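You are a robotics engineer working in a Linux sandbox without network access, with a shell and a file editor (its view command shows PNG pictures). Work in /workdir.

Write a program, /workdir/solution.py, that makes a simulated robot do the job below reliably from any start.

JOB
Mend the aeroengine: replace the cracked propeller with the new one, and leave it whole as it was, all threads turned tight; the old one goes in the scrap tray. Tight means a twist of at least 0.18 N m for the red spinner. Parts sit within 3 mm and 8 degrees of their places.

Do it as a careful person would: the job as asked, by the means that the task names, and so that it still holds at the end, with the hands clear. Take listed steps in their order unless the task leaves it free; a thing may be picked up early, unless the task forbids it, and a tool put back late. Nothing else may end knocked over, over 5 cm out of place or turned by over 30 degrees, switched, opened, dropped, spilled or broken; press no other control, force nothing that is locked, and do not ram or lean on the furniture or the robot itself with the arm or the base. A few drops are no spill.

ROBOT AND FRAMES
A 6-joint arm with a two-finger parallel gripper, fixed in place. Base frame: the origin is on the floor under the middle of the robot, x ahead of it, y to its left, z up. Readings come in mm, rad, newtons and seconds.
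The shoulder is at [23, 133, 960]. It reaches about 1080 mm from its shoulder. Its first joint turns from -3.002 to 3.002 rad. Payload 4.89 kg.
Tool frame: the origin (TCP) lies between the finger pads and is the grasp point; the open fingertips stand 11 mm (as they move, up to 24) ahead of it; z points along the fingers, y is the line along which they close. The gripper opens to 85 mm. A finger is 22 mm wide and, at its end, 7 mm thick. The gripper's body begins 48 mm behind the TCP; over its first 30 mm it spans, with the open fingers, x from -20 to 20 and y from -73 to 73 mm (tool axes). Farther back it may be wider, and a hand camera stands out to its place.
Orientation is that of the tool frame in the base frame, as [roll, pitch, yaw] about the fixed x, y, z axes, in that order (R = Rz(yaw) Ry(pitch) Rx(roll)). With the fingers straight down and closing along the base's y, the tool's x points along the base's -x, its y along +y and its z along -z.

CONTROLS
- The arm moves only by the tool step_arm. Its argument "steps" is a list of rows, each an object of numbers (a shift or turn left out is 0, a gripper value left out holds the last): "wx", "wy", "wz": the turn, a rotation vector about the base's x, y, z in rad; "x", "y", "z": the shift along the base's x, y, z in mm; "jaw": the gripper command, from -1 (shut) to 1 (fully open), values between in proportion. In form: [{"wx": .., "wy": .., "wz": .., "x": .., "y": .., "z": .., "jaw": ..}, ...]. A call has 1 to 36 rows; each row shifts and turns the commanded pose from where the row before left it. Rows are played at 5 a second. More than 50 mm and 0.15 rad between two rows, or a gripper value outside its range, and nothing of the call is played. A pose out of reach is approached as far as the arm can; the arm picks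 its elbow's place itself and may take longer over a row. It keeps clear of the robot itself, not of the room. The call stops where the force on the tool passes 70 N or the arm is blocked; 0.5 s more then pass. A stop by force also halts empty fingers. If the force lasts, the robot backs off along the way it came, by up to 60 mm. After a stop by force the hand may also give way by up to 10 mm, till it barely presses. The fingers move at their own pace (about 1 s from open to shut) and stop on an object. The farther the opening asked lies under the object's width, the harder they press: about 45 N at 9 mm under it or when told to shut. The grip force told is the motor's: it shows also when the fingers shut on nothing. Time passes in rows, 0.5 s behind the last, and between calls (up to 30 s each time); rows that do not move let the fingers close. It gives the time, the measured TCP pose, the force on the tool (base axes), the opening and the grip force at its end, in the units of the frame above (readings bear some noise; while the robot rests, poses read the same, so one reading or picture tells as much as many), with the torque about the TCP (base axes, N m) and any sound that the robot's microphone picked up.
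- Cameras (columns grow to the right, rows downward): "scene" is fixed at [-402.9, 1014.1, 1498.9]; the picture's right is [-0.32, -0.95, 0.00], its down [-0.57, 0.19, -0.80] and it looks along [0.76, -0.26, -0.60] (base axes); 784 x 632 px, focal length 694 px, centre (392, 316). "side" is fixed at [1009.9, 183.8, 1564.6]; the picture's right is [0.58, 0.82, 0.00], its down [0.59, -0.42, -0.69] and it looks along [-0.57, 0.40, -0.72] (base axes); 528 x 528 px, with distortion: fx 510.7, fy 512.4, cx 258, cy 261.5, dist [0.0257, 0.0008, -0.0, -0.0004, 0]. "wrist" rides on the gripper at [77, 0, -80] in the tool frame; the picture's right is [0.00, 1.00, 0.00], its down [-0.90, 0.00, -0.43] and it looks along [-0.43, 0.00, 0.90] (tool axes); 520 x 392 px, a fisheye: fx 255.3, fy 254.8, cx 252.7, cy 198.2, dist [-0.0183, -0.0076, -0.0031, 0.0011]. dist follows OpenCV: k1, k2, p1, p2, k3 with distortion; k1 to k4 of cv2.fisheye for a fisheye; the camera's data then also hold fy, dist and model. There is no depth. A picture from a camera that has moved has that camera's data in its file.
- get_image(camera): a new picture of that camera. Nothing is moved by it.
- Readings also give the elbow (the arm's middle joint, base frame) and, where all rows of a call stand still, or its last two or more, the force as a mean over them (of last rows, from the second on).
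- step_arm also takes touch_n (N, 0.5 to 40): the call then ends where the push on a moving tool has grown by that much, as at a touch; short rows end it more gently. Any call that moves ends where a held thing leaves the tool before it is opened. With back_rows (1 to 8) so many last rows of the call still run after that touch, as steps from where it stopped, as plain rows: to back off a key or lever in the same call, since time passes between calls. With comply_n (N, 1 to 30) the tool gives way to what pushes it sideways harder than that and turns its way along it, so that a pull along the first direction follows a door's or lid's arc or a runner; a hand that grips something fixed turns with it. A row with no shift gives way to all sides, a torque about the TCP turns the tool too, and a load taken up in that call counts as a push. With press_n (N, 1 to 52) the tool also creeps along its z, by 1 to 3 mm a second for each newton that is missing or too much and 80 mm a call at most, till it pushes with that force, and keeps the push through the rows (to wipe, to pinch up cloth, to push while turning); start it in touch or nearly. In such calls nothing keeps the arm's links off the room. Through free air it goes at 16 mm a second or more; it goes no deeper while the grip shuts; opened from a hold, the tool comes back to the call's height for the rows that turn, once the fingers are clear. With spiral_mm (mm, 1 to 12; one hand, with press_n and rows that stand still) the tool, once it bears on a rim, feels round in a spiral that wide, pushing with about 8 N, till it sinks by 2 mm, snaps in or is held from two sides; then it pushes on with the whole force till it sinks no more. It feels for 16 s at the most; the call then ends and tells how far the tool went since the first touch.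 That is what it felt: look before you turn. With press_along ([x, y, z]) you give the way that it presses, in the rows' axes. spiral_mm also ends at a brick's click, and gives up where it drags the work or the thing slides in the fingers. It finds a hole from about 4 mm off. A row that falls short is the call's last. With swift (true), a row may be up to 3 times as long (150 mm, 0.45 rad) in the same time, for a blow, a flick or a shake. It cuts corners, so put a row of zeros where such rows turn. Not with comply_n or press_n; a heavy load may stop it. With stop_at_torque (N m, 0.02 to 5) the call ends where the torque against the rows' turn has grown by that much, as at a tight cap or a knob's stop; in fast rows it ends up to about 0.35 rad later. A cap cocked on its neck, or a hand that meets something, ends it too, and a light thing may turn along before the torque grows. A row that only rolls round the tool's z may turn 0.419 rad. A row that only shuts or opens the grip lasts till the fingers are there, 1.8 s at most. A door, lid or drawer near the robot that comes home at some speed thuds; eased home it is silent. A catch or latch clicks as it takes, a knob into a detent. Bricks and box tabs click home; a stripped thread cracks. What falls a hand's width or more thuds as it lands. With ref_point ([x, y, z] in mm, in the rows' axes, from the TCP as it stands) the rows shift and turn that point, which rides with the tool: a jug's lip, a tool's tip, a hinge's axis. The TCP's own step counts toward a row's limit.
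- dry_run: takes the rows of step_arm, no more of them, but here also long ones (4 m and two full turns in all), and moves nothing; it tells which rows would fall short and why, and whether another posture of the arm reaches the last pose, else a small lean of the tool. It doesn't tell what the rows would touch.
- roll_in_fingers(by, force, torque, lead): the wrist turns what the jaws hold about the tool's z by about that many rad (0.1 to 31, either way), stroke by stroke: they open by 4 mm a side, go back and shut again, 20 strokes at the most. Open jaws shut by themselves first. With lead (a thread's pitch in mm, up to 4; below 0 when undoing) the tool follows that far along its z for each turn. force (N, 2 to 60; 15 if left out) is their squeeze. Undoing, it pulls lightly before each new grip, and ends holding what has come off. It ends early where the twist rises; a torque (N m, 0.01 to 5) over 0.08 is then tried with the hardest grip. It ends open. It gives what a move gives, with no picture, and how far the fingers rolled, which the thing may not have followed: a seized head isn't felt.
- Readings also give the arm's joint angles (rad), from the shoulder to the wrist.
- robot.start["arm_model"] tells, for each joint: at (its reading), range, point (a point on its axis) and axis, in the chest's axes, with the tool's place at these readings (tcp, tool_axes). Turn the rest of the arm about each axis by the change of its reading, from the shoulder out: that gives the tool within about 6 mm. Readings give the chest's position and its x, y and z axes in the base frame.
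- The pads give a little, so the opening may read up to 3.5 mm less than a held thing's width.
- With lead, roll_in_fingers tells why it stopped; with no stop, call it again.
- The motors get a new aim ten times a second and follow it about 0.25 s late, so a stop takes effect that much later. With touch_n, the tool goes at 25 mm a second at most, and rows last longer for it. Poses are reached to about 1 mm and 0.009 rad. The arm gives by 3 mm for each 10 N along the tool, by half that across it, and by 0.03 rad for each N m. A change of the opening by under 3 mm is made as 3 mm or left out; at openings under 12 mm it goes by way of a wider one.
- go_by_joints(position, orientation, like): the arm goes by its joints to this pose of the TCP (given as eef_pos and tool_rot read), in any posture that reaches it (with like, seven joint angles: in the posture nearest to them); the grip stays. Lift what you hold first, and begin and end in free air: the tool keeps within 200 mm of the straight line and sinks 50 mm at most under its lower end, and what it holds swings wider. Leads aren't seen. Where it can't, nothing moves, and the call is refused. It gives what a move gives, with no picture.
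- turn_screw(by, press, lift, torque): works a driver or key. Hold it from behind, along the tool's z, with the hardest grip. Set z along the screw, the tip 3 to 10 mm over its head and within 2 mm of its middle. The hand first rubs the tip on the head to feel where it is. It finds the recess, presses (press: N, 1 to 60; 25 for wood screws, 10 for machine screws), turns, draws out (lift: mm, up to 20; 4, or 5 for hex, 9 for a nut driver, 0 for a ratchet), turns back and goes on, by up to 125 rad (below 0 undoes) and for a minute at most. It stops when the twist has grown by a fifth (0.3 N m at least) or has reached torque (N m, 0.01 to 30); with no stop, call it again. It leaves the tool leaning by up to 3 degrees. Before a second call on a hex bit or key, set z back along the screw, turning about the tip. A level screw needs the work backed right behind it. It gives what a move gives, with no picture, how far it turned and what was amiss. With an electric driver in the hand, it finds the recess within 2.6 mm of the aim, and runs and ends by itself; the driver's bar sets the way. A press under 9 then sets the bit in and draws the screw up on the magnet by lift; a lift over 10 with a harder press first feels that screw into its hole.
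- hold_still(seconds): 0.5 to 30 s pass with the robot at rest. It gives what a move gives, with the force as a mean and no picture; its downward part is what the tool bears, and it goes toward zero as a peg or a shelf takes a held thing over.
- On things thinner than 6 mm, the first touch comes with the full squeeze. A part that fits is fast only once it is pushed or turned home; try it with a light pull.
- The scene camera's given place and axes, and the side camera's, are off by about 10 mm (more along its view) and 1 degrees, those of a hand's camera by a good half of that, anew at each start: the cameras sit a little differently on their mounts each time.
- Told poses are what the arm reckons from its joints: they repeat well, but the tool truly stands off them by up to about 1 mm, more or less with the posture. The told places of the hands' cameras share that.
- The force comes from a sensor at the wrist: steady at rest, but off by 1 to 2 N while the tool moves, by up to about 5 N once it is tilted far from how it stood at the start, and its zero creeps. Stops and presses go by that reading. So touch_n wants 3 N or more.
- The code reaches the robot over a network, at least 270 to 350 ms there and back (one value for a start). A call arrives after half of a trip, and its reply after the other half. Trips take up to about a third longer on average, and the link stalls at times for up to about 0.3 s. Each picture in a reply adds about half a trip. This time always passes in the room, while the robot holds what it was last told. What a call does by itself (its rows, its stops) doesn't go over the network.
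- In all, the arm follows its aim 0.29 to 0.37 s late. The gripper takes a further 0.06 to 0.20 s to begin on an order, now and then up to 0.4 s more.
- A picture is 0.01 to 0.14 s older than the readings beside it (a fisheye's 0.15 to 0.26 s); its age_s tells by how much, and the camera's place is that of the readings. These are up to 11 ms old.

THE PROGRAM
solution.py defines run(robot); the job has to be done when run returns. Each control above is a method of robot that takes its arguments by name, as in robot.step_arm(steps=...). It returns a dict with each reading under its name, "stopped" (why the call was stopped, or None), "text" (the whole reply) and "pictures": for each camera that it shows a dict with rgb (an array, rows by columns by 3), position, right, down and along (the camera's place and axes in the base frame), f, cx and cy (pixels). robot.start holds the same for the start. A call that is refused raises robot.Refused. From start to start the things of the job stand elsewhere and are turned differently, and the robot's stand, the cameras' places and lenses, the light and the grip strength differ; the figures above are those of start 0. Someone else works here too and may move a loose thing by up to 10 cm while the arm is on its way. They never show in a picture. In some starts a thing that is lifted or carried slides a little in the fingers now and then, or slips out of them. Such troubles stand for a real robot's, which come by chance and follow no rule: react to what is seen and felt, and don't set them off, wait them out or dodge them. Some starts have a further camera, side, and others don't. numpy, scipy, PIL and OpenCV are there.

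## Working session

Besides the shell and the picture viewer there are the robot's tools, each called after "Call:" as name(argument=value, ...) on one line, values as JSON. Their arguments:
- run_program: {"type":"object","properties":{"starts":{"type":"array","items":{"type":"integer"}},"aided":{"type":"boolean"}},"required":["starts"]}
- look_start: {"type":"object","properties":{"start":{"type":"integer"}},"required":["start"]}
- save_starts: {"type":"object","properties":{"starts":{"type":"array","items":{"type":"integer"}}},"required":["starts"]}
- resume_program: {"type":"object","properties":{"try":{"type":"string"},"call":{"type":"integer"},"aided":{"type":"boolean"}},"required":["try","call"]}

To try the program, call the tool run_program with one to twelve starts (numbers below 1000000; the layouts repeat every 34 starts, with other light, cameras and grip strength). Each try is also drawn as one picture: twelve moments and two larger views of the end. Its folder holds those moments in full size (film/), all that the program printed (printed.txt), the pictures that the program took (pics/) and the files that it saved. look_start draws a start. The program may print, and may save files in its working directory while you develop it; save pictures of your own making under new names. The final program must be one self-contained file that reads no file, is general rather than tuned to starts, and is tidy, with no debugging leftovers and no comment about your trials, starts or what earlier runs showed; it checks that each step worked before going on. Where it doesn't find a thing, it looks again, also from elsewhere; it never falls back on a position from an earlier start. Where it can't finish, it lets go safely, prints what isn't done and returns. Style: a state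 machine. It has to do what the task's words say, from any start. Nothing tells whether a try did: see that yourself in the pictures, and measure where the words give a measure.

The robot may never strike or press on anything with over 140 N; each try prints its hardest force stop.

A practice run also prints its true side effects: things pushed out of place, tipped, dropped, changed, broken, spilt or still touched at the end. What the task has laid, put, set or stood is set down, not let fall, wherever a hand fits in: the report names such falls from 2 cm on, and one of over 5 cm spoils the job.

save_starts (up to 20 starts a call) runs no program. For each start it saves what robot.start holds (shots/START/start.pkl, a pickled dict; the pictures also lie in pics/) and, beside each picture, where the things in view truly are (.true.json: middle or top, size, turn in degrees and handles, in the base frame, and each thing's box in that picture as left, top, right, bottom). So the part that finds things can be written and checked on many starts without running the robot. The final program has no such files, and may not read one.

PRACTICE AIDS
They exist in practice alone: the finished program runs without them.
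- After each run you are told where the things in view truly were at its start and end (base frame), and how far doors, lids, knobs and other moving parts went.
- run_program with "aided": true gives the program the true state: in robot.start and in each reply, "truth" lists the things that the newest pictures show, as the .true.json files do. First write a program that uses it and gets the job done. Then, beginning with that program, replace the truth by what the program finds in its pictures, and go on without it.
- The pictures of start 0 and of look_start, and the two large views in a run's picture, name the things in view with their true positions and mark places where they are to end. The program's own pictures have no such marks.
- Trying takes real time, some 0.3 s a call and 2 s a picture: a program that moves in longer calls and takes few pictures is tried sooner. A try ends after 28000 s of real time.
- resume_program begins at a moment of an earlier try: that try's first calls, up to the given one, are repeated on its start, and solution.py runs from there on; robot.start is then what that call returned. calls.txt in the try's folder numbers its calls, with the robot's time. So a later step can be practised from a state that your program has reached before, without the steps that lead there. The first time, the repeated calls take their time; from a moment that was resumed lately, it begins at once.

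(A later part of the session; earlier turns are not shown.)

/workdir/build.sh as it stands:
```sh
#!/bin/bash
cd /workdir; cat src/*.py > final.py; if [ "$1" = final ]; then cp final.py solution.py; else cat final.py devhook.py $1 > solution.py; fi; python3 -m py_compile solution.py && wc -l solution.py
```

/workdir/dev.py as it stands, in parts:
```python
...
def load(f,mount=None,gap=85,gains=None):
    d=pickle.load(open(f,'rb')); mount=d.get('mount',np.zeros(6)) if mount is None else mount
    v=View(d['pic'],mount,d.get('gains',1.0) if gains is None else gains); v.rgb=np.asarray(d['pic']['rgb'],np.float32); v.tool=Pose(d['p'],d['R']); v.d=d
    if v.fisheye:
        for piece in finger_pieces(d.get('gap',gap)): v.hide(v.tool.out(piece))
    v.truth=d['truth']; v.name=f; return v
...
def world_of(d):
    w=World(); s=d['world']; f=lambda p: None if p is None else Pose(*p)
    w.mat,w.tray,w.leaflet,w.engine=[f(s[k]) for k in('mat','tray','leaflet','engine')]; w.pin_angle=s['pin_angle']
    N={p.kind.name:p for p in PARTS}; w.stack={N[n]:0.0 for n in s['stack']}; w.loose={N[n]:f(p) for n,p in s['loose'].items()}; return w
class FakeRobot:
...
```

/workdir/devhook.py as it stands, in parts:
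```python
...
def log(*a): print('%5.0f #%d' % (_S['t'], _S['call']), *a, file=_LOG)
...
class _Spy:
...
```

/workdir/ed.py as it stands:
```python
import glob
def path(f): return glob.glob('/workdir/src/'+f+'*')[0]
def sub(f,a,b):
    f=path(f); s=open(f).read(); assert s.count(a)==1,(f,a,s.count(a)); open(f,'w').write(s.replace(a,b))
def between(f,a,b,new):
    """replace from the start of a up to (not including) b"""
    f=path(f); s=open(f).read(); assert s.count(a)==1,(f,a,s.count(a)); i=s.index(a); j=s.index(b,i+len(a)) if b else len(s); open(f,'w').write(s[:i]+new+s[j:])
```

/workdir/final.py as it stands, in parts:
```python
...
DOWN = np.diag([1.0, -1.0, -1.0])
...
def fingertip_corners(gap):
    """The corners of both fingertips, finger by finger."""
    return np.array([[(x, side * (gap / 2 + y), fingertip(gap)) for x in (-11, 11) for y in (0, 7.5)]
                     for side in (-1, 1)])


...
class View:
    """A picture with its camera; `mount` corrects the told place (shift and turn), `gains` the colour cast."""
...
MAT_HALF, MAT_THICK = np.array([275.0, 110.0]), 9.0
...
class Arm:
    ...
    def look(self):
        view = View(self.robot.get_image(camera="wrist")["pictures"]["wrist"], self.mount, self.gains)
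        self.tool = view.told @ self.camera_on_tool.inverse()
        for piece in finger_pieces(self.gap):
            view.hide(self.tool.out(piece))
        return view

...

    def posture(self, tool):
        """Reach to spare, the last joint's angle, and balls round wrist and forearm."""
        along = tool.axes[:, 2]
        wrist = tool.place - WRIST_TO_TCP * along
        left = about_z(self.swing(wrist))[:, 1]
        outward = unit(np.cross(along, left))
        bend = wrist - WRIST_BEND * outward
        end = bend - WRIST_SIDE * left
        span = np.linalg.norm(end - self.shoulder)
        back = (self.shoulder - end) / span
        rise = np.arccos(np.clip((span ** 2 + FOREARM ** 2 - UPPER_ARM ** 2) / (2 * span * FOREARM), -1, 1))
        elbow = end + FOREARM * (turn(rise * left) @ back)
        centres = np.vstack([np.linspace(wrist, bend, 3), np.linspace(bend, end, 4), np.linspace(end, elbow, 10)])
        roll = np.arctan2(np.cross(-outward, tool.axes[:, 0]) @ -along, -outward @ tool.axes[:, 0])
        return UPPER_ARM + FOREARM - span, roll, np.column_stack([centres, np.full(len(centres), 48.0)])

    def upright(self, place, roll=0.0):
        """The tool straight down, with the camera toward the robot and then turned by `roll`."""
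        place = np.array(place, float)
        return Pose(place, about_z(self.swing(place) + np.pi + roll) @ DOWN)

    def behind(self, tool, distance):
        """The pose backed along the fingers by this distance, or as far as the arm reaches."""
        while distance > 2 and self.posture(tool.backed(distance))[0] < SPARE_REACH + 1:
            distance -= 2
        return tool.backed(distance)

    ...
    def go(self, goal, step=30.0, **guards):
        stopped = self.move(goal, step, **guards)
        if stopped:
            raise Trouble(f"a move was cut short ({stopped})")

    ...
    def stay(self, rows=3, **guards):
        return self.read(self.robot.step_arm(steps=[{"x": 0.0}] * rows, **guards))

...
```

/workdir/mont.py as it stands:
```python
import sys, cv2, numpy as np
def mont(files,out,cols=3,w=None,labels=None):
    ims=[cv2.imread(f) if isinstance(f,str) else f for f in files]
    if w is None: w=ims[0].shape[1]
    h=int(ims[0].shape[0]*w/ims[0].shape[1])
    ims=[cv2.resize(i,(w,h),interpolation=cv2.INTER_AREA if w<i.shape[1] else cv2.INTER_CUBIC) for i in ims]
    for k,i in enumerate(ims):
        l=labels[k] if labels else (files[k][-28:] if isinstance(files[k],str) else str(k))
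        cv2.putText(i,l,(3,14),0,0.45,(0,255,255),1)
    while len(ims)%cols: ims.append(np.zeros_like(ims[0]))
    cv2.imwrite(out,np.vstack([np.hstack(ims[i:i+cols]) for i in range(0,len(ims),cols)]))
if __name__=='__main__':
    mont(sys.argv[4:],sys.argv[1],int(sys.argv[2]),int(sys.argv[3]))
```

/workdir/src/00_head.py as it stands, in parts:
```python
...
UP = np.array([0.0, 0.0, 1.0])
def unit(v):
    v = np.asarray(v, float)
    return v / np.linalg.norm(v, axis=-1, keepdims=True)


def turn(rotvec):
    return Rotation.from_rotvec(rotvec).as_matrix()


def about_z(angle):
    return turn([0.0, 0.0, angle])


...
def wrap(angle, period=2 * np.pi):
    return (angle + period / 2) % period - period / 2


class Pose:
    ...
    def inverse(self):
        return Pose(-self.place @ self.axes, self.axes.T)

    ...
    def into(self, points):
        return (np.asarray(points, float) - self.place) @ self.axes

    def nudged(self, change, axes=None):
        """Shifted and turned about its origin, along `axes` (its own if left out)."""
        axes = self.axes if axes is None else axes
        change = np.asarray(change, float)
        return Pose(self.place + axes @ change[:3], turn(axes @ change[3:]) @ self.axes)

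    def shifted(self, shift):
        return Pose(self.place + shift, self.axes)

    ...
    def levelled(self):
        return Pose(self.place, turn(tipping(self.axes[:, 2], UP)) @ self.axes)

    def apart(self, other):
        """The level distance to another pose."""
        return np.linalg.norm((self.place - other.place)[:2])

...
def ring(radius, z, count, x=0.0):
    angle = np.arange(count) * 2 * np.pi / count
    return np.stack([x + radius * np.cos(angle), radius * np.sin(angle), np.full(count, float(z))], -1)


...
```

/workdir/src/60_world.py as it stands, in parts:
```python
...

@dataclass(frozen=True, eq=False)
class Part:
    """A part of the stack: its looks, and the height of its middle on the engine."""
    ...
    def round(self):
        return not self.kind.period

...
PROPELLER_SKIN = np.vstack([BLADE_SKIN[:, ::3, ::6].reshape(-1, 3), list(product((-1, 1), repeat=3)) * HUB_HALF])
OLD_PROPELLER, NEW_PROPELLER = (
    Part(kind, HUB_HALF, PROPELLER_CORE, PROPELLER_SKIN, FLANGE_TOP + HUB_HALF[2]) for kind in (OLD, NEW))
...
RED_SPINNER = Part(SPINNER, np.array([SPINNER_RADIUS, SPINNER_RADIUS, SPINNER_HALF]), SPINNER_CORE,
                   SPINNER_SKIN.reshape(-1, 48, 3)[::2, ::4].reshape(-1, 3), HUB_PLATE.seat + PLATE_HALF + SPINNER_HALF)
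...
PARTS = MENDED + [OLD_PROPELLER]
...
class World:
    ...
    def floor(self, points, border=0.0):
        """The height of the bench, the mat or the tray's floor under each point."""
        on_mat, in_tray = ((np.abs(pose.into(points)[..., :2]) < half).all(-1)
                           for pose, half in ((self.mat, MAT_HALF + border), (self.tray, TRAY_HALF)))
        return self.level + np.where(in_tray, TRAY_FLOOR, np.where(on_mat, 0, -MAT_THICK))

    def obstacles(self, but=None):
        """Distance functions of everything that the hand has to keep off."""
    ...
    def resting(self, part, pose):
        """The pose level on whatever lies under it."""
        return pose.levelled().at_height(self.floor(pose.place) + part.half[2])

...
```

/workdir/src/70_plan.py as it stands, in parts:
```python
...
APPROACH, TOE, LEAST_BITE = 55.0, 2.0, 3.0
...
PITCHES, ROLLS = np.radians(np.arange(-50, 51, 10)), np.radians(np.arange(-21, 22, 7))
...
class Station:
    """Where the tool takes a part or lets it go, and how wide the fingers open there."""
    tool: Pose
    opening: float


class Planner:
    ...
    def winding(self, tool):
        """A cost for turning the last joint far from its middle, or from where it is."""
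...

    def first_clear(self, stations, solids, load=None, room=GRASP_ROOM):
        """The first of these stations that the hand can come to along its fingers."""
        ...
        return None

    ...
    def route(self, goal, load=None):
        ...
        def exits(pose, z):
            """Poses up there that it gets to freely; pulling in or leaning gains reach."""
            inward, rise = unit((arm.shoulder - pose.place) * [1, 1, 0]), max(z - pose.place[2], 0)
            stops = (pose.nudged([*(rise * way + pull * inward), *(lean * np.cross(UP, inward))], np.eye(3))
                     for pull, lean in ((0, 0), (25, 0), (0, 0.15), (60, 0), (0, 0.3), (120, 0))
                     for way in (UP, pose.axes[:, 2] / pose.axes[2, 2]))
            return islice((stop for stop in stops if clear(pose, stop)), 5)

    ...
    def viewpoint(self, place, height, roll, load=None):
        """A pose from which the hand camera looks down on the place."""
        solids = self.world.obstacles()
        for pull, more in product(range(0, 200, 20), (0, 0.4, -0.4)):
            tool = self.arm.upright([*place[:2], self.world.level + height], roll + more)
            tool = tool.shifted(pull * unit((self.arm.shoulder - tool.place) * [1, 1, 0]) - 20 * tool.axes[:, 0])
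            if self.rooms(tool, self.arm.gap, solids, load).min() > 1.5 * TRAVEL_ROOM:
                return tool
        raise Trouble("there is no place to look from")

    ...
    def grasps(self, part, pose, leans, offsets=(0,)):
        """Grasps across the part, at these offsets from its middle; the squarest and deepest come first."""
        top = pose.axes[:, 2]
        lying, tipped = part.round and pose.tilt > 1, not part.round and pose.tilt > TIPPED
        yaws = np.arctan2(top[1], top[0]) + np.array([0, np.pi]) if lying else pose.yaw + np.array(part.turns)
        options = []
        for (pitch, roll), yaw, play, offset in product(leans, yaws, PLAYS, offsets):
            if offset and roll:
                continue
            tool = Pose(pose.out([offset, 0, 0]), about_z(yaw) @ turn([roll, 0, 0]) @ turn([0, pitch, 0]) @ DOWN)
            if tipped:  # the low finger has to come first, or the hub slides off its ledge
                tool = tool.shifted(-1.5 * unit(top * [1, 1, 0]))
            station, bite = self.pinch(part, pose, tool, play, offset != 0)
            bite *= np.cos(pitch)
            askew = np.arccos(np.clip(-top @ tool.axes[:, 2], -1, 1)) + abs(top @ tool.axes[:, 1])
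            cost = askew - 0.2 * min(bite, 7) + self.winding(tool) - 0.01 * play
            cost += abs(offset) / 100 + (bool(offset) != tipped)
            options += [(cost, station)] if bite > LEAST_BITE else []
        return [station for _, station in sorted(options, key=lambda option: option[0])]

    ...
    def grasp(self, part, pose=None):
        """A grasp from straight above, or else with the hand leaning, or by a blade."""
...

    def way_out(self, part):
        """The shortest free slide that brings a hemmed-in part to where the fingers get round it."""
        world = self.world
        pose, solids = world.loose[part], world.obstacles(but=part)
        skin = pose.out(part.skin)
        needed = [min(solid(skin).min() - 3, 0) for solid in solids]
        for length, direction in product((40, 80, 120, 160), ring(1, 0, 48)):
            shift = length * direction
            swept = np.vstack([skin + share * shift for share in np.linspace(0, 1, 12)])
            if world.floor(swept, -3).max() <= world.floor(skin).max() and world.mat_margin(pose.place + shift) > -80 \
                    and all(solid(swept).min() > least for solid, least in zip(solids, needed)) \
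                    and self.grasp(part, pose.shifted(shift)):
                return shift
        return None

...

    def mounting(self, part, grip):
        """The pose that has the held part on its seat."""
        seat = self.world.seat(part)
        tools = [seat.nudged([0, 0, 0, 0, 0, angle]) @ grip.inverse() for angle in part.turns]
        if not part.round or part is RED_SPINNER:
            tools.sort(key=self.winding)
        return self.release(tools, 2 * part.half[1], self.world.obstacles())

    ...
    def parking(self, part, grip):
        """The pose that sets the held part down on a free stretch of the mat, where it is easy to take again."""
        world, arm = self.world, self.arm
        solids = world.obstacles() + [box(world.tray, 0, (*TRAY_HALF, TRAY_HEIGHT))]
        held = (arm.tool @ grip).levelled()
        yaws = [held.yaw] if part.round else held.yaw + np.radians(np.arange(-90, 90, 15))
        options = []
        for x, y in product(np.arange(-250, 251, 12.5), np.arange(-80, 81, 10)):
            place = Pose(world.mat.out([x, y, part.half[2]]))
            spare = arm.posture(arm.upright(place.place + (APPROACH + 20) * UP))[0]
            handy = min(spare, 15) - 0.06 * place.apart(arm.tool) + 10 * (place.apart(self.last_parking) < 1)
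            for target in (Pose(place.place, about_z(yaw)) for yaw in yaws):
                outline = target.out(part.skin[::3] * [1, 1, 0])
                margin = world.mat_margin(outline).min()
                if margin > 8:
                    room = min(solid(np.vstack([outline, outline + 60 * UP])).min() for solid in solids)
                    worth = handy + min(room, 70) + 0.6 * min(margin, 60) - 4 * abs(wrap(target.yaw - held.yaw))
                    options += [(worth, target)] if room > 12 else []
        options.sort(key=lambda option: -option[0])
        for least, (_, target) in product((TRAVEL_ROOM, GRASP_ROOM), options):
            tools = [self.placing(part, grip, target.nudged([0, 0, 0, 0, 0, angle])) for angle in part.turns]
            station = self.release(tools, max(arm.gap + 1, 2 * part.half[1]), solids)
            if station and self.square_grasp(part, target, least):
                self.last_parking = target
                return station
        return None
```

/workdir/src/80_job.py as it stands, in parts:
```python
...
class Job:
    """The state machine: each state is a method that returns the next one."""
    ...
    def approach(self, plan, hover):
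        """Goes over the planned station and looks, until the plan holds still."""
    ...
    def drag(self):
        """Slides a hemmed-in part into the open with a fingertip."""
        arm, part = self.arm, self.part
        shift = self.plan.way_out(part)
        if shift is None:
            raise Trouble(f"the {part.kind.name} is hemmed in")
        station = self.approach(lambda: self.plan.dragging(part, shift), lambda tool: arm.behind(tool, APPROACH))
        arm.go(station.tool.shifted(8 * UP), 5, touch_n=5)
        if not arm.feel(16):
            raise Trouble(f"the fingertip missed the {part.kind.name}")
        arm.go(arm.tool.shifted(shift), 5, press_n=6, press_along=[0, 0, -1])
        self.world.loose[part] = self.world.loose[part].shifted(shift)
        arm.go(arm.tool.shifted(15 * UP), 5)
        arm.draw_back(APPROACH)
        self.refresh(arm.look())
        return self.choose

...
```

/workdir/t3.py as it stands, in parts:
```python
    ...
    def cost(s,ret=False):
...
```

View /workdir/v/a.png

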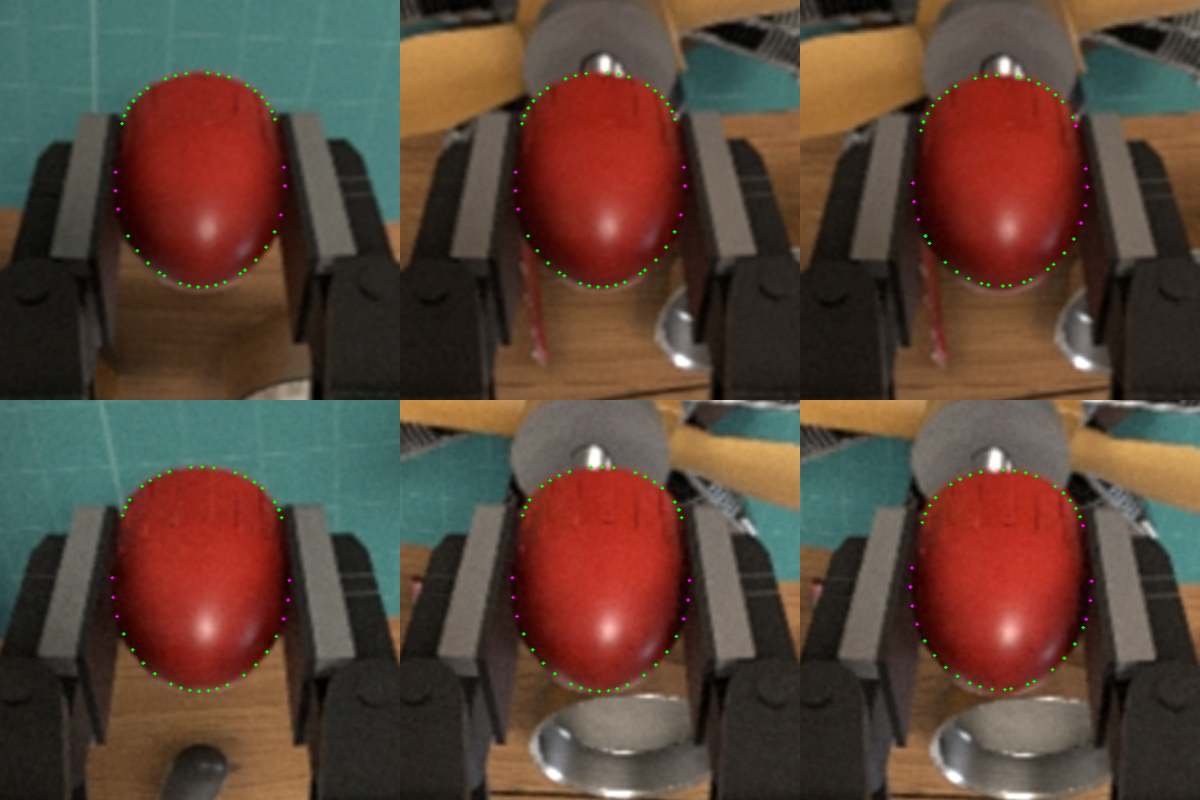

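```bash
cd /workdir && cat > worlds.py <<'EOF'
from dev import *
def worlds():
    out={}
    for d in sorted(glob.glob('/workdir/runs/01[6-9]*')+glob.glob('/workdir/runs/0[2-9]*')):
        n=int(d.split('start')[1])%34
        if n in out: continue
        for f in sorted(glob.glob(d+'/0*.pkl'))[7:16]:
            w=pickle.load(open(f,'rb'))
            if w.get('world') and w['world']['tray'] and w['world']['leaflet'] and 'new propeller' in w['world']['loose']: out[n]=(world_of(w),Pose(w['p'],w['R'])); break
    return out
EOF
cat > t36.py <<'EOF'
from worlds import *
from multiprocessing import Pool
WS=worlds(); print(len(WS), sorted(set(range(34))-set(WS)))
arm=Arm(FakeRobot(0))
def one(n):
    W,arm.tool=WS[n]; pl=Planner(arm,W); p0=W.loose[NEW_PROPELLER]; rng=np.random.default_rng(n); R=[]; N=0
    solids=W.obstacles(but=NEW_PROPELLER)
    for k in range(40):
        a=rng.uniform(0,6.283); p=W.resting(NEW_PROPELLER,p0.levelled().nudged([*(rng.uniform(30,100)*np.array([np.cos(a),np.sin(a)])),0,0,0,rng.uniform(-.35,.35)]))
        skin=p.out(PROPELLER_SKIN)
        if min(s(skin).min() for s in solids)<-1 or (W.floor(skin)-skin[:,2]).max()>1: continue
        N+=1
        if pl.grasp(NEW_PROPELLER,p) is None: R.append((n,*W.mat.into(p.place),np.degrees(wrap(p.yaw-W.mat.yaw,np.pi)),*W.leaflet.into(p.place)[:2],p.apart(W.engine),np.hypot(*(p.place-arm.shoulder)[:2])))
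    return N,R
with Pool(2) as P: res=P.map(one,sorted(WS))
R=np.array([r for _,x in res for r in x]); print(sum(n for n,_ in res),len(R)); np.set_printoptions(precision=0); print(R[np.argsort(R[:,3])]); np.save('v/nograsp.npy',R)
print([(n,round(-W.mat.into(W.leaflet.place)[0]-275),round(W.mat.into(W.leaflet.place)[1])) for n,(W,_) in WS.items()])
EOF
time python3 t36.py
```

```text
34 []
1040 86
[[   7. -301.   17.   -2.   82.   40.  112.  217.  861.]
 [   7. -299.   28.   -2.   78.   42.  123.  217.  870.]
 [   7. -294.   70.   -2.  -83.   49.  165.  222.  905.]
 [  19. -320.  -17.   -2.  -84.   12.   82.  269.  869.]
 [  19. -311.   52.   -2.   73.   21.  151.  262.  931.]
 [  19. -336.  -13.   -2.  -78.   -4.   86.  285.  879.]
 [  19. -322.   42.   -2.   86.   10.  141.  272.  925.]
 [  19. -298.   18.   -2.  -84.   34.  117.  246.  895.]
 [   4. -326.   -9.   -2.   80.   25.  100.  350.  821.]
 [   4. -328.   29.   -2.   88.   19.  138.  356.  856.]
 [   4. -345.  -44.   -2.  -76.    9.   64.  370.  801.]
 [   2. -318.  -33.   -2.   85.   26.   59.  356.  870.]
 [   4. -357.  -12.   -2.  -81.   -6.   94.  382.  834.]
 [   4. -338.   -7.   -2.   83.   12.  102.  363.  829.]
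 [   2. -315.   -4.   -2.   79.   27.   88.  352.  895.]
 [   2. -343.    8.   -2.   79.   -3.   98.  381.  918.]
 [  26. -314.   74.   -2.   64.   32.  173.  303. 1031.]
 [   4. -314.   33.   -2.   83.   33.  144.  343.  853.]
 [  32. -368.   -4.   -2.   88.   14.   91.  280.  865.]
 [  32. -367.   10.   -2.   76.   14.  105.  279.  877.]
 [  32. -354.   18.   -2.   75.   26.  114.  267.  877.]
 [  32. -336.   64.   -2.   80.   41.  161.  258.  908.]
 [  30. -327.   14.   -2.   63.   27.  113.  262.  834.]
 [  11. -315.   52.   -2.   87.   47.  134.  368.  868.]
 [  12. -316.   33.   -2.   76.    9.  122.  226.  882.]
 [  12. -309.    2.   -2.   78.   11.   91.  217.  851.]
 [  11. -341.    4.   -2.  -83.   19.   87.  392.  836.]
 [  12. -322.   -1.   -2.   78.   -3.   90.  230.  856.]
 [  11. -338.   42.   -2.   85.   23.  125.  390.  869.]
 [  28. -327.  151.   -2.   89.   55.  244.  295. 1043.]
 [  25. -297.   20.   -2.   88.   48.  159.  242.  899.]
 [  25. -297.   14.   -2.   83.   47.  153.  242.  893.]
 [  25. -314.    2.   -2.  -88.   31.  140.  258.  887.]
 [  25. -293.  -35.   -2.  -84.   53.  104.  239.  846.]
 [  28. -341.  142.   -2.  -84.   40.  237.  301. 1042.]
 [  28. -332.   27.   -2.  -79.   40.  122.  247.  938.]
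 [  29. -308.   34.   -2.   87.    5.  120.  237.  956.]
 [  29. -321.    8.   -2.  -75.  -12.   96.  250.  938.]
 [  29. -311.    6.   -2.  -85.   -1.   93.  240.  932.]
 [  28. -341.   49.   -2.  -79.   33.  144.  260.  960.]
 [  28. -367.   92.   -2.  -72.   10.  189.  301. 1011.]
 [  28. -337.   10.   -2.   76.   33.  105.  249.  926.]
 [  28. -348.   14.   -2.   72.   23.  110.  260.  935.]
 [  11. -325.   32.   -2.  -79.   36.  114.  377.  854.]
 [   8. -294.  -55.   -2.  -80.   25.   75.  278.  855.]
 [   8. -295.   36.   -2.   87.   24.  166.  270.  935.]
 [   8. -320.  -31.   -2.   72.   -1.   99.  298.  889.]
 [  11. -361.  -16.   -2.  -73.   -2.   68.  414.  829.]
 [  28. -301.  151.   -2.  -89.   81.  243.  275. 1032.]
 [  28. -357.   46.   -2.  -77.   17.  143.  275.  967.]
 [  13. -151.   31.    7.   87.  234.  117.   88.  832.]
 [  13. -161.    0.    7.  -82.  222.   87.   91.  803.]
 [   6. -267.   70.    7.  -77.   46.  157.  235.  982.]
 [  12. -187.   52.    7.   88.  139.  119.  106.  842.]
 [   9. -269.  -16.    7.   80.   37.   60.  233.  869.]
 [   6. -273.   20.    7.   75.   35.  108.  232.  939.]
 [   9. -267.   45.    7.   61.   38.  122.  234.  926.]
 [   6. -252.   41.    7.   88.   58.  127.  214.  950.]
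 [   6. -255.   31.    7.   90.   53.  117.  216.  942.]
 [  12. -195.   89.    7.  -74.  138.  157.  132.  879.]
 [   6. -273.   52.    7.   77.   38.  140.  237.  968.]
 [   8. -274.   56.    7.  -82.   45.  186.  251.  943.]
 [  29. -265.   11.    7.   71.   45.   92.  193.  917.]
 [  29. -156.   43.    7.  -88.  157.  109.   88.  910.]
 [  29. -172.   81.    7.  -70.  146.  150.  119.  951.]
 [  29. -265.   18.    7.   72.   46.   98.  193.  923.]
 [  15. -273.   14.    7.   75.   24.  110.  333.  928.]
 [  26. -254.   62.    7.   35.   93.  162.  243.  999.]
 [  22.  -95.   18.    7.  -73.  203.  107.   83.  887.]
 [  26. -258.   93.    7.   39.   89.  192.  259. 1029.]
 [  26. -204.  110.    7.   37.  142.  209.  223. 1029.]
 [  26. -222.   74.    7.   25.  125.  173.  218. 1000.]
 [  22. -109.   42.    7.  -68.  189.  131.  102.  913.]
 [  22. -100.    4.    7.  -70.  198.   93.   88.  874.]
 [  15. -258.   11.    7.   79.   39.  109.  318.  921.]
 [  22.  -79.  101.    7.   75.  218.  191.  113.  968.]
 [  22. -103.   68.    7.  -86.  194.  157.  108.  938.]
 [  22.  -92.   65.    7.   77.  206.  154.   97.  933.]
 [  26. -220.   78.    7.   40.  127.  177.  218. 1003.]
 [   7. -176.   56.    7.  -87.  166.  148.  109.  845.]
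 [  23. -122.   -4.    7.   88.  235.   31.   88.  824.]
 [  23. -109.   27.    7.   73.  250.   62.   89.  854.]
 [  23. -128.   53.    7.   85.  232.   88.  119.  881.]
 [  21. -256.   -3.    7.   86.   38.   90.  218.  807.]
 [  31. -102.   33.    7.   89.  225.  132.  128.  951.]
 [  31.  -99.   -1.    7.  -81.  226.   97.  113.  917.]]
[(19, 56, -99), (28, 86, -98), (32, 111, -95), (4, 83, -107), (11, 81, -84), (2, 72, -91), (23, 79, -50), (26, 73, -99), (3, 46, -73), (30, 69, -101), (31, 45, -110), (8, 42, -131), (0, 53, -89), (1, 46, -100), (5, 98, -86), (6, 22, -91), (7, 63, -97), (9, 31, -76), (10, 60, -126), (12, 29, -89), (15, 31, -94), (22, 24, -87), (13, 100, -104), (14, 96, -116), (16, 68, -74), (18, 97, -109), (20, 73, -144), (21, 19, -94), (24, 7, -89), (25, 76, -137), (27, 54, -126), (17, 30, -77), (29, 23, -86), (33, 57, -115)]
real	1m35.347s
user	2m59.783s
sys	0m0.123s
```

```bash
cd /workdir && cat > e6.py <<'EOF'
from ed import *
between('70','    def way_out(','    def mounting','''    def spare_reach(self, place):
        return min(self.arm.posture(self.arm.upright(place + (APPROACH + 20) * UP))[0], 15)

    def slides(self, part):
        """Free slides that bring a hemmed-in part more into the open, the best first."""
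        world = self.world
        pose, solids = world.loose[part], world.obstacles(but=part)
        skin, hub = pose.out(part.skin), pose.out(ring(part.half[1] + 2, 0, 12))
        needed = [min(solid(skin).min() - 1, 0) for solid in solids]

        def worth(shift):
            column = pose.place + shift + np.outer(np.arange(0, 260, 10), UP)
            room = min(solid(column).min() for solid in solids)
            return min(room, 95) + self.spare_reach(pose.place + shift) - 0.1 * np.linalg.norm(shift)

        def free(shift):
            way = np.linspace(np.zeros(3), shift, 16)[:, None]
            step = world.floor(hub + way) - world.floor(pose.place)
            return step.max() <= 0 and abs(world.mat.into(pose.place + shift)[1]) < MAT_HALF[1] and \\
                all(solid((skin + way).reshape(-1, 3)).min() > least for solid, least in zip(solids, needed))

        shifts = [length * way for length in (8, 14, 20, 28, 36, 46, 60, 80, 110, 150) for way in ring(1, 0, 48)]
        least = worth(np.zeros(3)) + 3
        return (shift for shift in sorted(shifts, key=worth, reverse=True) if worth(shift) > least and free(shift))

    def dragging(self, part):
        """The leaning pose that sets a corner of the shut fingers in the part's bore, and the slide from there."""
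        bore, solids = self.world.loose[part].place + part.half[2] * UP, self.world.obstacles(but=part)
        tools = []
        for lean, side, yaw in product((0.6, 0.75, 0.9), ring(1, 0, 8)[1::2], np.radians(np.arange(0, 360, 20))):
            axes = about_z(yaw) @ turn(lean * side) @ DOWN
            corners = fingertip_corners(0).reshape(-1, 3) @ axes.T
            tools.append(Pose(bore - corners[corners[:, 2].argmin()], axes))
        tools = sorted((tool for tool in tools if self.first_clear([Station(tool, 0)], solids)),
                       key=lambda tool: tool.tilt + self.winding(tool))
        for slide, tool in product(islice(self.slides(part), 20), tools):
            if all(self.first_clear([Station(tool.shifted(share * slide), 0)], solids) for share in (1, 0.5, 0.25, 0.75)):
                return Station(tool, 0, slide)
        return None

''')
sub('70','''    """Where the tool takes a part or lets it go, and how wide the fingers open there."""
    tool: Pose
    opening: float
''','''    """Where the tool takes a part or lets it go, how wide the fingers open there, and how far they drag it."""
    tool: Pose
    opening: float
    slide: np.ndarray = None
''')
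sub('70','''            spare = arm.posture(arm.upright(place.place + (APPROACH + 20) * UP))[0]
            handy = min(spare, 15) - 0.06''','''            handy = self.spare_reach(place.place) - 0.06''')
between('80','        shift = self.plan.way_out','        arm.go(station.tool.shifted(8','''        station = self.approach(lambda: self.plan.dragging(part), lambda tool: arm.behind(tool, APPROACH))
''')
sub('80','arm.tool.shifted(shift), 5, press_n','arm.tool.shifted(station.slide), 5, press_n')
sub('80','self.world.loose[part].shifted(shift)','self.world.loose[part].shifted(station.slide)')
EOF
python3 e6.py; cat > t37.py <<'EOF'
from worlds import *
from multiprocessing import Pool
WS=worlds(); arm=Arm(FakeRobot(0)); R=np.load('v/nograsp.npy')
def one(r):
    W,arm.tool=WS[int(r[0])]; pl=Planner(arm,W); p=W.mat@Pose(r[1:4],about_z(np.radians(r[4]))); out=''; t=time.time()
    for k in range(4):
        W.loose[NEW_PROPELLER]=p
        if pl.grasp(NEW_PROPELLER): return 'ok',out,time.time()-t
        s=pl.dragging(NEW_PROPELLER)
        if s is None: return ('noslide' if next(pl.slides(NEW_PROPELLER),None) is None else 'notool'),out,time.time()-t
        out+=str((s.slide@W.mat.axes)[:2].round())+str(lean(s.tool,W.mat)); p=p.shifted(s.slide)
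        for a in sorted(np.radians(np.arange(-40,41,1)),key=abs):
            q=p.nudged([0,0,0,0,0,a]); skin=q.out(PROPELLER_SKIN)
            if (W.floor(skin)-skin[:,2]).max()<1: p=q; break
    return 'loop',out,time.time()-t
with Pool(2) as P: res=P.map(one,R)
from collections import Counter
print(Counter(r[0] for r in res), max(r[2] for r in res)); np.set_printoptions(precision=0)
for k,(r,x) in enumerate(zip(R,res)):
    if x[0]!='ok' or k%8==0: print(r,x[:2])
EOF
time python3 t37.py
```

```text
Counter({'ok': 50, 'noslide': 27, 'notool': 9}) 5.570871591567993
[   2. -318.  -33.   -2.   85.   26.   59.  356.  870.] ('ok', '[ 27. -75.][ 30. -20.]')
[   2. -343.    8.   -2.   79.   -3.   98.  381.  918.] ('noslide', '[46. -2.][33. 12.][ 7. -3.][ 30. -20.]')
[   2. -315.   -4.   -2.   79.   27.   88.  352.  895.] ('noslide', '[ 24. -27.][ 30. -20.]')
[   4. -314.   33.   -2.   83.   33.  144.  343.  853.] ('noslide', '[ 24. -55.][ 31. -19.]')
[   4. -338.   -7.   -2.   83.   12.  102.  363.  829.] ('noslide', '[46. -5.][34. -6.]')
[   4. -328.   29.   -2.   88.   19.  138.  356.  856.] ('noslide', '[ 37. -47.][ 31. -19.]')
[   4. -326.   -9.   -2.   80.   25.  100.  350.  821.] ('noslide', '[36. -4.][ 31. -19.]')
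[   4. -345.  -44.   -2.  -76.    9.   64.  370.  801.] ('ok', '[ 52. -29.][33. 14.]')
[   7. -299.   28.   -2.   78.   42.  123.  217.  870.] ('noslide', '[ 9. 11.][ 31. -19.]')
[   7. -301.   17.   -2.   82.   40.  112.  217.  861.] ('noslide', '[11.  9.][28. 24.]')
[   7. -176.   56.    7.  -87.  166.  148.  109.  845.] ('ok', '[ -57. -139.][-31. -19.]')
[   7. -294.   70.   -2.  -83.   49.  165.  222.  905.] ('noslide', '[ 4. -7.][ 31. -19.]')
[   8. -320.  -31.   -2.   72.   -1.   99.  298.  889.] ('noslide', '[29. 22.][33. 13.]')
[   8. -294.  -55.   -2.  -80.   25.   75.  278.  855.] ('noslide', '')
[   8. -295.   36.   -2.   87.   24.  166.  270.  935.] ('noslide', '[  5. -36.][ 31. -19.]')
[  11. -325.   32.   -2.  -79.   36.  114.  377.  854.] ('ok', '[35.  9.][ 31. -19.]')
[  12. -322.   -1.   -2.   78.   -3.   90.  230.  856.] ('noslide', '[31. 34.][34.  2.]')
[  12. -316.   33.   -2.   76.    9.  122.  226.  882.] ('noslide', '[24. 26.][34. -5.]')
[  12. -309.    2.   -2.   78.   11.   91.  217.  851.] ('noslide', '[16. 43.][32. 15.][3. 8.][32. 15.]')
[  13. -151.   31.    7.   87.  234.  117.   88.  832.] ('notool', '')
[  19. -298.   18.   -2.  -84.   34.  117.  246.  895.] ('noslide', '[8. 0.][ 31. -18.]')
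[  19. -322.   42.   -2.   86.   10.  141.  272.  925.] ('noslide', '[ 32. -17.][ 31. -18.]')
[  19. -311.   52.   -2.   73.   21.  151.  262.  931.] ('noslide', '[ 19. -31.][ 31. -18.]')
[  19. -336.  -13.   -2.  -78.   -4.   86.  285.  879.] ('noslide', '[46.  1.][33. 14.]')
[  19. -320.  -17.   -2.  -84.   12.   82.  269.  869.] ('noslide', '[ 29. -21.][33. 14.]')
[ 22. -92.  65.   7.  77. 206. 154.  97. 933.] ('notool', '')
[ 22. -95.  18.   7. -73. 203. 107.  83. 887.] ('notool', '')
[  22. -109.   42.    7.  -68.  189.  131.  102.  913.] ('ok', '[-87. -67.][-31. -19.]')
[  22. -100.    4.    7.  -70.  198.   93.   88.  874.] ('notool', '')
[  23. -109.   27.    7.   73.  250.   62.   89.  854.] ('notool', '')
[  25. -297.   20.   -2.   88.   48.  159.  242.  899.] ('noslide', '[ 7. -5.][ 31. -17.]')
[  25. -314.    2.   -2.  -88.   31.  140.  258.  887.] ('noslide', '[ 23. -16.][ 31. -17.]')
[  25. -297.   14.   -2.   83.   47.  153.  242.  893.] ('noslide', '[ 8. -3.][ 31. -17.]')
[  25. -293.  -35.   -2.  -84.   53.  104.  239.  846.] ('noslide', '')
[  28. -327.  151.   -2.   89.   55.  244.  295. 1043.] ('notool', '')
[  28. -348.   14.   -2.   72.   23.  110.  260.  935.] ('ok', '[ 58. -15.][34. -6.]')
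[  28. -367.   92.   -2.  -72.   10.  189.  301. 1011.] ('notool', '')
[  28. -301.  151.   -2.  -89.   81.  243.  275. 1032.] ('notool', '')
[  28. -341.  142.   -2.  -84.   40.  237.  301. 1042.] ('notool', '')
[  29. -311.    6.   -2.  -85.   -1.   93.  240.  932.] ('noslide', '[20.  1.][34.  2.][  1. -14.][34.  2.]')
[  29. -308.   34.   -2.   87.    5.  120.  237.  956.] ('noslide', '[ 15. -24.][34.  2.]')
[  29. -321.    8.   -2.  -75.  -12.   96.  250.  938.] ('noslide', '[ 32. -17.][ 42. -16.]')
[  31. -102.   33.    7.   89.  225.  132.  128.  951.] ('ok', '[-68. -86.][-19. -30.]')
real	1m45.611s
user	3m24.255s
sys	0m0.105s
```

```bash
cd /workdir && cat > e7.py <<'EOF'
from ed import *
between('70','        def worth(shift):','        def free(shift)','''        def worth(shift):
            room = min(solid(column + shift).min() for solid in solids)
            return min(room, 95) + self.spare_reach(pose.place + shift) - 0.05 * np.linalg.norm(shift)

''')
sub('70','''        needed = [min(solid(skin).min() - 1, 0) for solid in solids]
''','''        needed = [min(solid(skin).min() - 1, 0) for solid in solids]
        column = pose.place + np.outer(np.arange(50, 260, 10), UP + 0.4 * self.arm.inward(pose))
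''')
sub('50','''    def posture(self, tool):''','''    def inward(self, pose):
        """The level direction from there to the shoulder."""
        return unit((self.shoulder - pose.place) * [1, 1, 0])

    def posture(self, tool):''')
sub('70','unit((arm.shoulder - pose.place) * [1, 1, 0]), max','arm.inward(pose), max')
sub('70','unit((self.arm.shoulder - tool.place) * [1, 1, 0])','self.arm.inward(tool)')
sub('80','unit((self.arm.shoulder - tool.place) * [1, 1, 0])','self.arm.inward(tool)')
EOF
python3 e7.py; time python3 t37.py
```

```text
Counter({'ok': 52, 'noslide': 25, 'notool': 9}) 5.4567248821258545
[   2. -318.  -33.   -2.   85.   26.   59.  356.  870.] ('ok', '[ 27. -75.][ 30. -20.]')
[   2. -315.   -4.   -2.   79.   27.   88.  352.  895.] ('noslide', '[25. 13.][ 30. -20.]')
[   4. -314.   33.   -2.   83.   33.  144.  343.  853.] ('noslide', '[ 22. -17.][ 31. -19.]')
[   4. -357.  -12.   -2.  -81.   -6.   94.  382.  834.] ('noslide', '[59.  9.][30. 19.][ 7. 27.][ 31. -19.]')
[   4. -338.   -7.   -2.   83.   12.  102.  363.  829.] ('noslide', '[47. 37.][34. -6.]')
[   4. -328.   29.   -2.   88.   19.  138.  356.  856.] ('noslide', '[36.  0.][ 31. -19.]')
[   4. -326.   -9.   -2.   80.   25.  100.  350.  821.] ('noslide', '[32. 33.][ 31. -19.]')
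[   4. -345.  -44.   -2.  -76.    9.   64.  370.  801.] ('ok', '[48. 64.][27. 24.]')
[   7. -299.   28.   -2.   78.   42.  123.  217.  870.] ('noslide', '[ 8. 18.][ 31. -19.]')
[   7. -301.   17.   -2.   82.   40.  112.  217.  861.] ('noslide', '[ 9. 35.][ 31. -19.]')
[   7. -176.   56.    7.  -87.  166.  148.  109.  845.] ('ok', '[ -57. -139.][-31. -19.]')
[   8. -320.  -31.   -2.   72.   -1.   99.  298.  889.] ('noslide', '[29. 22.][33. 13.]')
[   8. -294.  -55.   -2.  -80.   25.   75.  278.  855.] ('noslide', '[ 4. 28.][ 31. -19.][ 0. 20.][ 31. -19.]')
[   8. -295.   36.   -2.   87.   24.  166.  270.  935.] ('noslide', '[  5. -36.][ 31. -19.]')
[  11. -325.   32.   -2.  -79.   36.  114.  377.  854.] ('ok', '[32. 33.][ 31. -19.]')
[  12. -322.   -1.   -2.   78.   -3.   90.  230.  856.] ('noslide', '[28. 53.][32. 15.][ 3. 14.][ 25. -27.]')
[  12. -316.   33.   -2.   76.    9.  122.  226.  882.] ('noslide', '[24. 26.][34. -5.]')
[  12. -309.    2.   -2.   78.   11.   91.  217.  851.] ('noslide', '[13. 59.][32. 15.][5. 6.][ 25. -27.]')
[  13. -151.   31.    7.   87.  234.  117.   88.  832.] ('notool', '')
[  19. -298.   18.   -2.  -84.   34.  117.  246.  895.] ('noslide', '[8. 1.][ 31. -18.]')
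[  19. -322.   42.   -2.   86.   10.  141.  272.  925.] ('noslide', '[ 32. -17.][ 31. -18.]')
[  19. -311.   52.   -2.   73.   21.  151.  262.  931.] ('noslide', '[ 19. -31.][ 31. -18.]')
[  19. -336.  -13.   -2.  -78.   -4.   86.  285.  879.] ('noslide', '[45.  7.][33. 14.]')
[  19. -320.  -17.   -2.  -84.   12.   82.  269.  869.] ('noslide', '[27. 37.][34.  1.]')
[ 22. -92.  65.   7.  77. 206. 154.  97. 933.] ('notool', '')
[ 22. -95.  18.   7. -73. 203. 107.  83. 887.] ('notool', '')
[  22. -109.   42.    7.  -68.  189.  131.  102.  913.] ('ok', '[-87. -67.][-31. -19.]')
[  22. -100.    4.    7.  -70.  198.   93.   88.  874.] ('notool', '')
[  23. -109.   27.    7.   73.  250.   62.   89.  854.] ('notool', '')
[  25. -297.   20.   -2.   88.   48.  159.  242.  899.] ('noslide', '[ 7. -5.][ 31. -17.]')
[  25. -297.   14.   -2.   83.   47.  153.  242.  893.] ('noslide', '[ 8. -3.][ 31. -17.]')
[  25. -293.  -35.   -2.  -84.   53.  104.  239.  846.] ('noslide', '[ 3. 36.][ 31. -17.]')
[  28. -327.  151.   -2.   89.   55.  244.  295. 1043.] ('notool', '')
[  28. -348.   14.   -2.   72.   23.  110.  260.  935.] ('ok', '[ 58. -15.][34. -6.]')
[  28. -367.   92.   -2.  -72.   10.  189.  301. 1011.] ('notool', '')
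[  28. -301.  151.   -2.  -89.   81.  243.  275. 1032.] ('notool', '')
[  28. -341.  142.   -2.  -84.   40.  237.  301. 1042.] ('notool', '')
[  29. -311.    6.   -2.  -85.   -1.   93.  240.  932.] ('noslide', '[20.  1.][34.  2.][  1. -14.][34.  2.]')
[  29. -308.   34.   -2.   87.    5.  120.  237.  956.] ('noslide', '[ 15. -24.][34.  2.]')
[  29. -321.    8.   -2.  -75.  -12.   96.  250.  938.] ('noslide', '[ 32. -17.][ 42. -16.]')
[  31. -102.   33.    7.   89.  225.  132.  128.  951.] ('ok', '[-68. -86.][-19. -30.]')
real	1m47.462s
user	3m26.155s
sys	0m0.175s
```

```bash
cd /workdir && cat > t38.py <<'EOF'
from worlds import *
WS=worlds(); arm=Arm(FakeRobot(0))
for n in (19,4,8,29,25,12,7):
    W,arm.tool=WS[n]; pl=Planner(arm,W); out=[]
    for v in range(-130,60,20):
        s=pl.grasp(NEW_PROPELLER,W.mat@Pose([-290,v,-2],about_z(np.pi/2)))
        out.append('%d:%s'%(v,'-' if s is None else '%s%d'%(lean(s.tool,W.mat).astype(int),W.mat.into(s.tool.place)[1]-v)))
    print(n,W.mat.into(W.leaflet.place)[:2].round(),*out)
EOF
python3 t38.py
```

```text
19 [-331.  -99.] -130:[0 0]0 -110:[  0 -10]-4 -90:[  0 -10]-4 -70:[  0 -30]-16 -50:[  0 -20]-69 -30:- -10:- 10:- 30:- 50:-
4 [-358. -107.] -130:[0 0]0 -110:[  0 -10]-4 -90:[0 0]0 -70:[  0 -10]-4 -50:[  0 -30]-16 -30:- -10:- 10:[0 0]0 30:- 50:[  0 -10]-4
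8 [-317. -131.] -130:[0 0]-48 -110:[0 0]-48 -90:[0 0]-62 -70:- -50:- -30:- -10:- 10:- 30:- 50:-
29 [-298.  -86.] -130:[0 0]0 -110:[  0 -10]-4 -90:[ -7 -40]-21 -70:[0 0]-62 -50:[  0 -20]-69 -30:- -10:- 10:- 30:- 50:-
25 [-351. -137.] -130:[0 0]0 -110:[  0 -20]-7 -90:[  0 -30]-16 -70:[0 0]-62 -50:[  0 -20]-69 -30:- -10:- 10:[  0 -10]-4 30:[  0 -20]-10 50:[  0 -30]-16
12 [-304.  -89.] -130:[0 0]0 -110:[  0 -10]-4 -90:[0 0]-48 -70:[0 0]-62 -50:[  0 -20]-69 -30:- -10:- 10:- 30:- 50:-
7 [-338.  -97.] -130:[0 0]0 -110:[  0 -10]-4 -90:[  0 -10]-4 -70:[  0 -20]-10 -50:[  0 -20]-69 -30:- -10:- 10:- 30:- 50:-
```

```bash
cd /workdir && cat > e8.py <<'EOF'
from ed import *
between('70','    def slides(','    def dragging(','''    def slides(self, part):
        """Free slides that bring a hemmed-in part to where it can be taken, or at least more into the open."""
        world = self.world
        pose, solids = world.loose[part], world.obstacles(but=part)
        skin, hub = pose.out(part.skin), pose.out(ring(part.half[1] + 2, 0, 12))
        needed = [min(solid(skin).min() - 1, 0) for solid in solids]

        def free(shift):
            way = np.linspace(np.zeros(3), shift, 16)[:, None]
            step = world.floor(hub + way) - world.floor(pose.place)
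            return step.max() <= 0 and abs(world.mat.into(pose.place + shift)[1]) < MAT_HALF[1] and \\
                all(solid((skin + way).reshape(-1, 3)).min() > least for solid, least in zip(solids, needed))

        def worth(shift):
            goal = pose.shifted(shift)
            room = min(solid(goal.place + np.outer(np.arange(0, 260, 10), UP)).min() for solid in solids)
            grasp = self.first_clear(self.grasps(part, goal, product(PITCHES[1::2], [0])), solids)
            return 50 * bool(grasp) + min(room, 95) + self.spare_reach(goal.place) - 0.1 * np.linalg.norm(shift)

        ways = ring(1, 0, 24) @ world.mat.axes.T
        shifts = filter(free, (length * way for length in (0, 8, 14, 22, 32, 45, 60, 80, 110, 150, 190) for way in ways))
        options = sorted(((worth(shift), shift) for shift in shifts), key=lambda option: -option[0])
        return [shift for value, shift in options if value > worth(np.zeros(3)) + 3]

''')
sub('70','''        options = sorted(((worth(shift), shift) for shift in shifts), key=lambda option: -option[0])
        return [shift for value, shift in options if value > worth(np.zeros(3)) + 3]
''','''        least = worth(np.zeros(3)) + 3
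        return cheapest((-value, shift) for value, shift in ((worth(shift), shift) for shift in shifts) if value > least)
''')
sub('70','(0, 8, 14, 22,','(8, 14, 22,')
sub('70','''@dataclass
class Station''','''def cheapest(options):
    """The second of each pair (cost, option), in the order of the costs."""
    return [option for _, option in sorted(options, key=lambda pair: pair[0])]


@dataclass
class Station''')
sub('70','islice(self.slides(part), 20)','self.slides(part)[:20]')
sub('70','return [station for _, station in sorted(options, key=lambda option: option[0])]','return cheapest(options)')
EOF
python3 e8.py; sed -i 's/next(pl.slides(NEW_PROPELLER),None) is None/not pl.slides(NEW_PROPELLER)/' t37.py; time python3 t37.py
```

```text
Counter({'ok': 66, 'noslide': 11, 'notool': 9}) 13.586045026779175
[   2. -318.  -33.   -2.   85.   26.   59.  356.  870.] ('ok', '[ 22. -39.][ 30. -20.]')
[   4. -345.  -44.   -2.  -76.    9.   64.  370.  801.] ('ok', '[ 52. -30.][33. 14.]')
[   7. -176.   56.    7.  -87.  166.  148.  109.  845.] ('ok', '[-39.  22.][-24. -28.]')
[   8. -320.  -31.   -2.   72.   -1.   99.  298.  889.] ('noslide', '[28. 16.][33. 13.]')
[   8. -294.  -55.   -2.  -80.   25.   75.  278.  855.] ('noslide', '')
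[   8. -295.   36.   -2.   87.   24.  166.  270.  935.] ('noslide', '[ -0. -45.][ 31. -19.][ 4. -7.][ 31. -19.]')
[  11. -325.   32.   -2.  -79.   36.  114.  377.  854.] ('ok', '[32. 32.][ 31. -19.]')
[  12. -322.   -1.   -2.   78.   -3.   90.  230.  856.] ('noslide', '[30. 52.][32. 15.]')
[  12. -316.   33.   -2.   76.    9.  122.  226.  882.] ('noslide', '[23. 23.][34. -5.]')
[  12. -309.    2.   -2.   78.   11.   91.  217.  851.] ('noslide', '[16. 58.][32. 15.]')
[  13. -151.   31.    7.   87.  234.  117.   88.  832.] ('notool', '')
[  19. -311.   52.   -2.   73.   21.  151.  262.  931.] ('ok', '[ 21. -77.][ 31. -18.][ -0. -60.][ 24. -27.]')
[ 22. -92.  65.   7.  77. 206. 154.  97. 933.] ('notool', '')
[ 22. -95.  18.   7. -73. 203. 107.  83. 887.] ('notool', '')
[  22. -109.   42.    7.  -68.  189.  131.  102.  913.] ('ok', '[-78. -78.][-31. -19.]')
[  22. -100.    4.    7.  -70.  198.   93.   88.  874.] ('notool', '')
[  23. -109.   27.    7.   73.  250.   62.   89.  854.] ('notool', '')
[  25. -297.   20.   -2.   88.   48.  159.  242.  899.] ('noslide', '[ 6. -6.][ 31. -17.]')
[  25. -297.   14.   -2.   83.   47.  153.  242.  893.] ('noslide', '[ 7. -4.][ 31. -17.]')
[  25. -293.  -35.   -2.  -84.   53.  104.  239.  846.] ('ok', '[-0. 80.][ 31. -17.]')
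[  28. -327.  151.   -2.   89.   55.  244.  295. 1043.] ('notool', '')
[  28. -348.   14.   -2.   72.   23.  110.  260.  935.] ('ok', '[ 58. -16.][34. -6.]')
[  28. -367.   92.   -2.  -72.   10.  189.  301. 1011.] ('notool', '')
[  28. -301.  151.   -2.  -89.   81.  243.  275. 1032.] ('notool', '')
[  28. -341.  142.   -2.  -84.   40.  237.  301. 1042.] ('notool', '')
[  29. -311.    6.   -2.  -85.   -1.   93.  240.  932.] ('noslide', '[14.  0.][34.  2.][  4. -14.][34.  2.]')
[  29. -308.   34.   -2.   87.    5.  120.  237.  956.] ('noslide', '[ 16. -28.][34.  2.]')
[  29. -321.    8.   -2.  -75.  -12.   96.  250.  938.] ('noslide', '[ 28. -16.][43.  2.][  4. -14.][32. 15.]')
[  31. -102.   33.    7.   89.  225.  132.  128.  951.] ('ok', '[-78. -78.][-19. -30.]')
real	5m40.664s
user	10m57.163s
sys	0m0.120s
```

```bash
cd /workdir && cat > e9.py <<'EOF'
from ed import *
between('70','        def worth(shift):\n            goal','    def dragging(','''        def cost(shift):
            room = min(solid(pose.place + shift + np.outer(np.arange(0, 260, 10), UP)).min() for solid in solids)
            return 0.1 * np.linalg.norm(shift) - min(room, 95) - self.spare_reach(pose.place + shift)

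        ways = ring(1, 0, 24) @ world.mat.axes.T
        shifts = (length * way for length in (8, 14, 22, 32, 45, 60, 80, 110, 150, 190) for way in ways)
        shifts = sorted(filter(free, shifts), key=cost)
        yield from (shift for shift in shifts if self.grasp(part, pose.shifted(shift)))
        yield from (shift for shift in shifts if cost(shift) < cost(np.zeros(3)) - 3)

''')
between('70','        for slide, tool in product(self.slides','        return None','''        for slide in self.slides(part) if tools else ():
            for tool in tools:
                if all(self.first_clear([Station(tool.shifted(t * slide), 0)], solids) for t in (1, 0.5, 0.25, 0.75)):
                    return Station(tool, 0, slide)
''')
EOF
python3 e9.py; sed -i 's/not pl.slides(NEW_PROPELLER)/next(pl.slides(NEW_PROPELLER),None) is None/' t37.py
cat > x_resume.py <<'EOF'

# ---- resume harness
def restore(robot, pkl):
    d = _pk.load(open('/workdir/runs/' + pkl + '.pkl', 'rb')); s0 = _pk.load(open('/workdir/shots/0/start.pkl', 'rb'))
    class R:
        start = s0; Refused = robot.Refused
        def __getattr__(s, n): return getattr(robot, n)
    job = Job(R()); a, w = job.arm, job.world
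    a.camera_on_tool = Pose(d['p'], d['R']).inverse() @ View(d['pic']).told
    a.mount, a.gains = d['mount'], d['gains']; a.stay(1)
    s = d['world']; f = lambda p: None if p is None else Pose(*p)
    w.mat, w.tray, w.leaflet, w.engine = [f(s[k]) for k in ('mat', 'tray', 'leaflet', 'engine')]; w.pin_angle = s['pin_angle']
    N = {p.kind.name: p for p in PARTS}; w.stack = {N[n]: 0.0 for n in s['stack']}; w.loose = {N[n]: f(p) for n, p in s['loose'].items()}
    job.measured = True
    return job
def drive(job, state, until=lambda job, state: False):
    troubles = 0
    while state and not until(job, state):
        try: state = state()
        except (Trouble, job.robot.Refused) as t:
            troubles += 1; print('Trouble', state.__name__, t); state = job.recover if troubles < 5 else None
def run(robot):
    try: main(_Spy(robot))
    except Exception: log(_tb.format_exc()); print(_tb.format_exc()[-600:])
EOF
cat > x_a.py <<'EOF'
def main(robot):
    job = restore(robot, '023_start53/012')
    job.arm.look()
    drive(job, job.choose, lambda job, state: job.part is RED_SPINNER)
EOF
./build.sh "x_resume.py x_a.py"
```

```text
1674 solution.py
```

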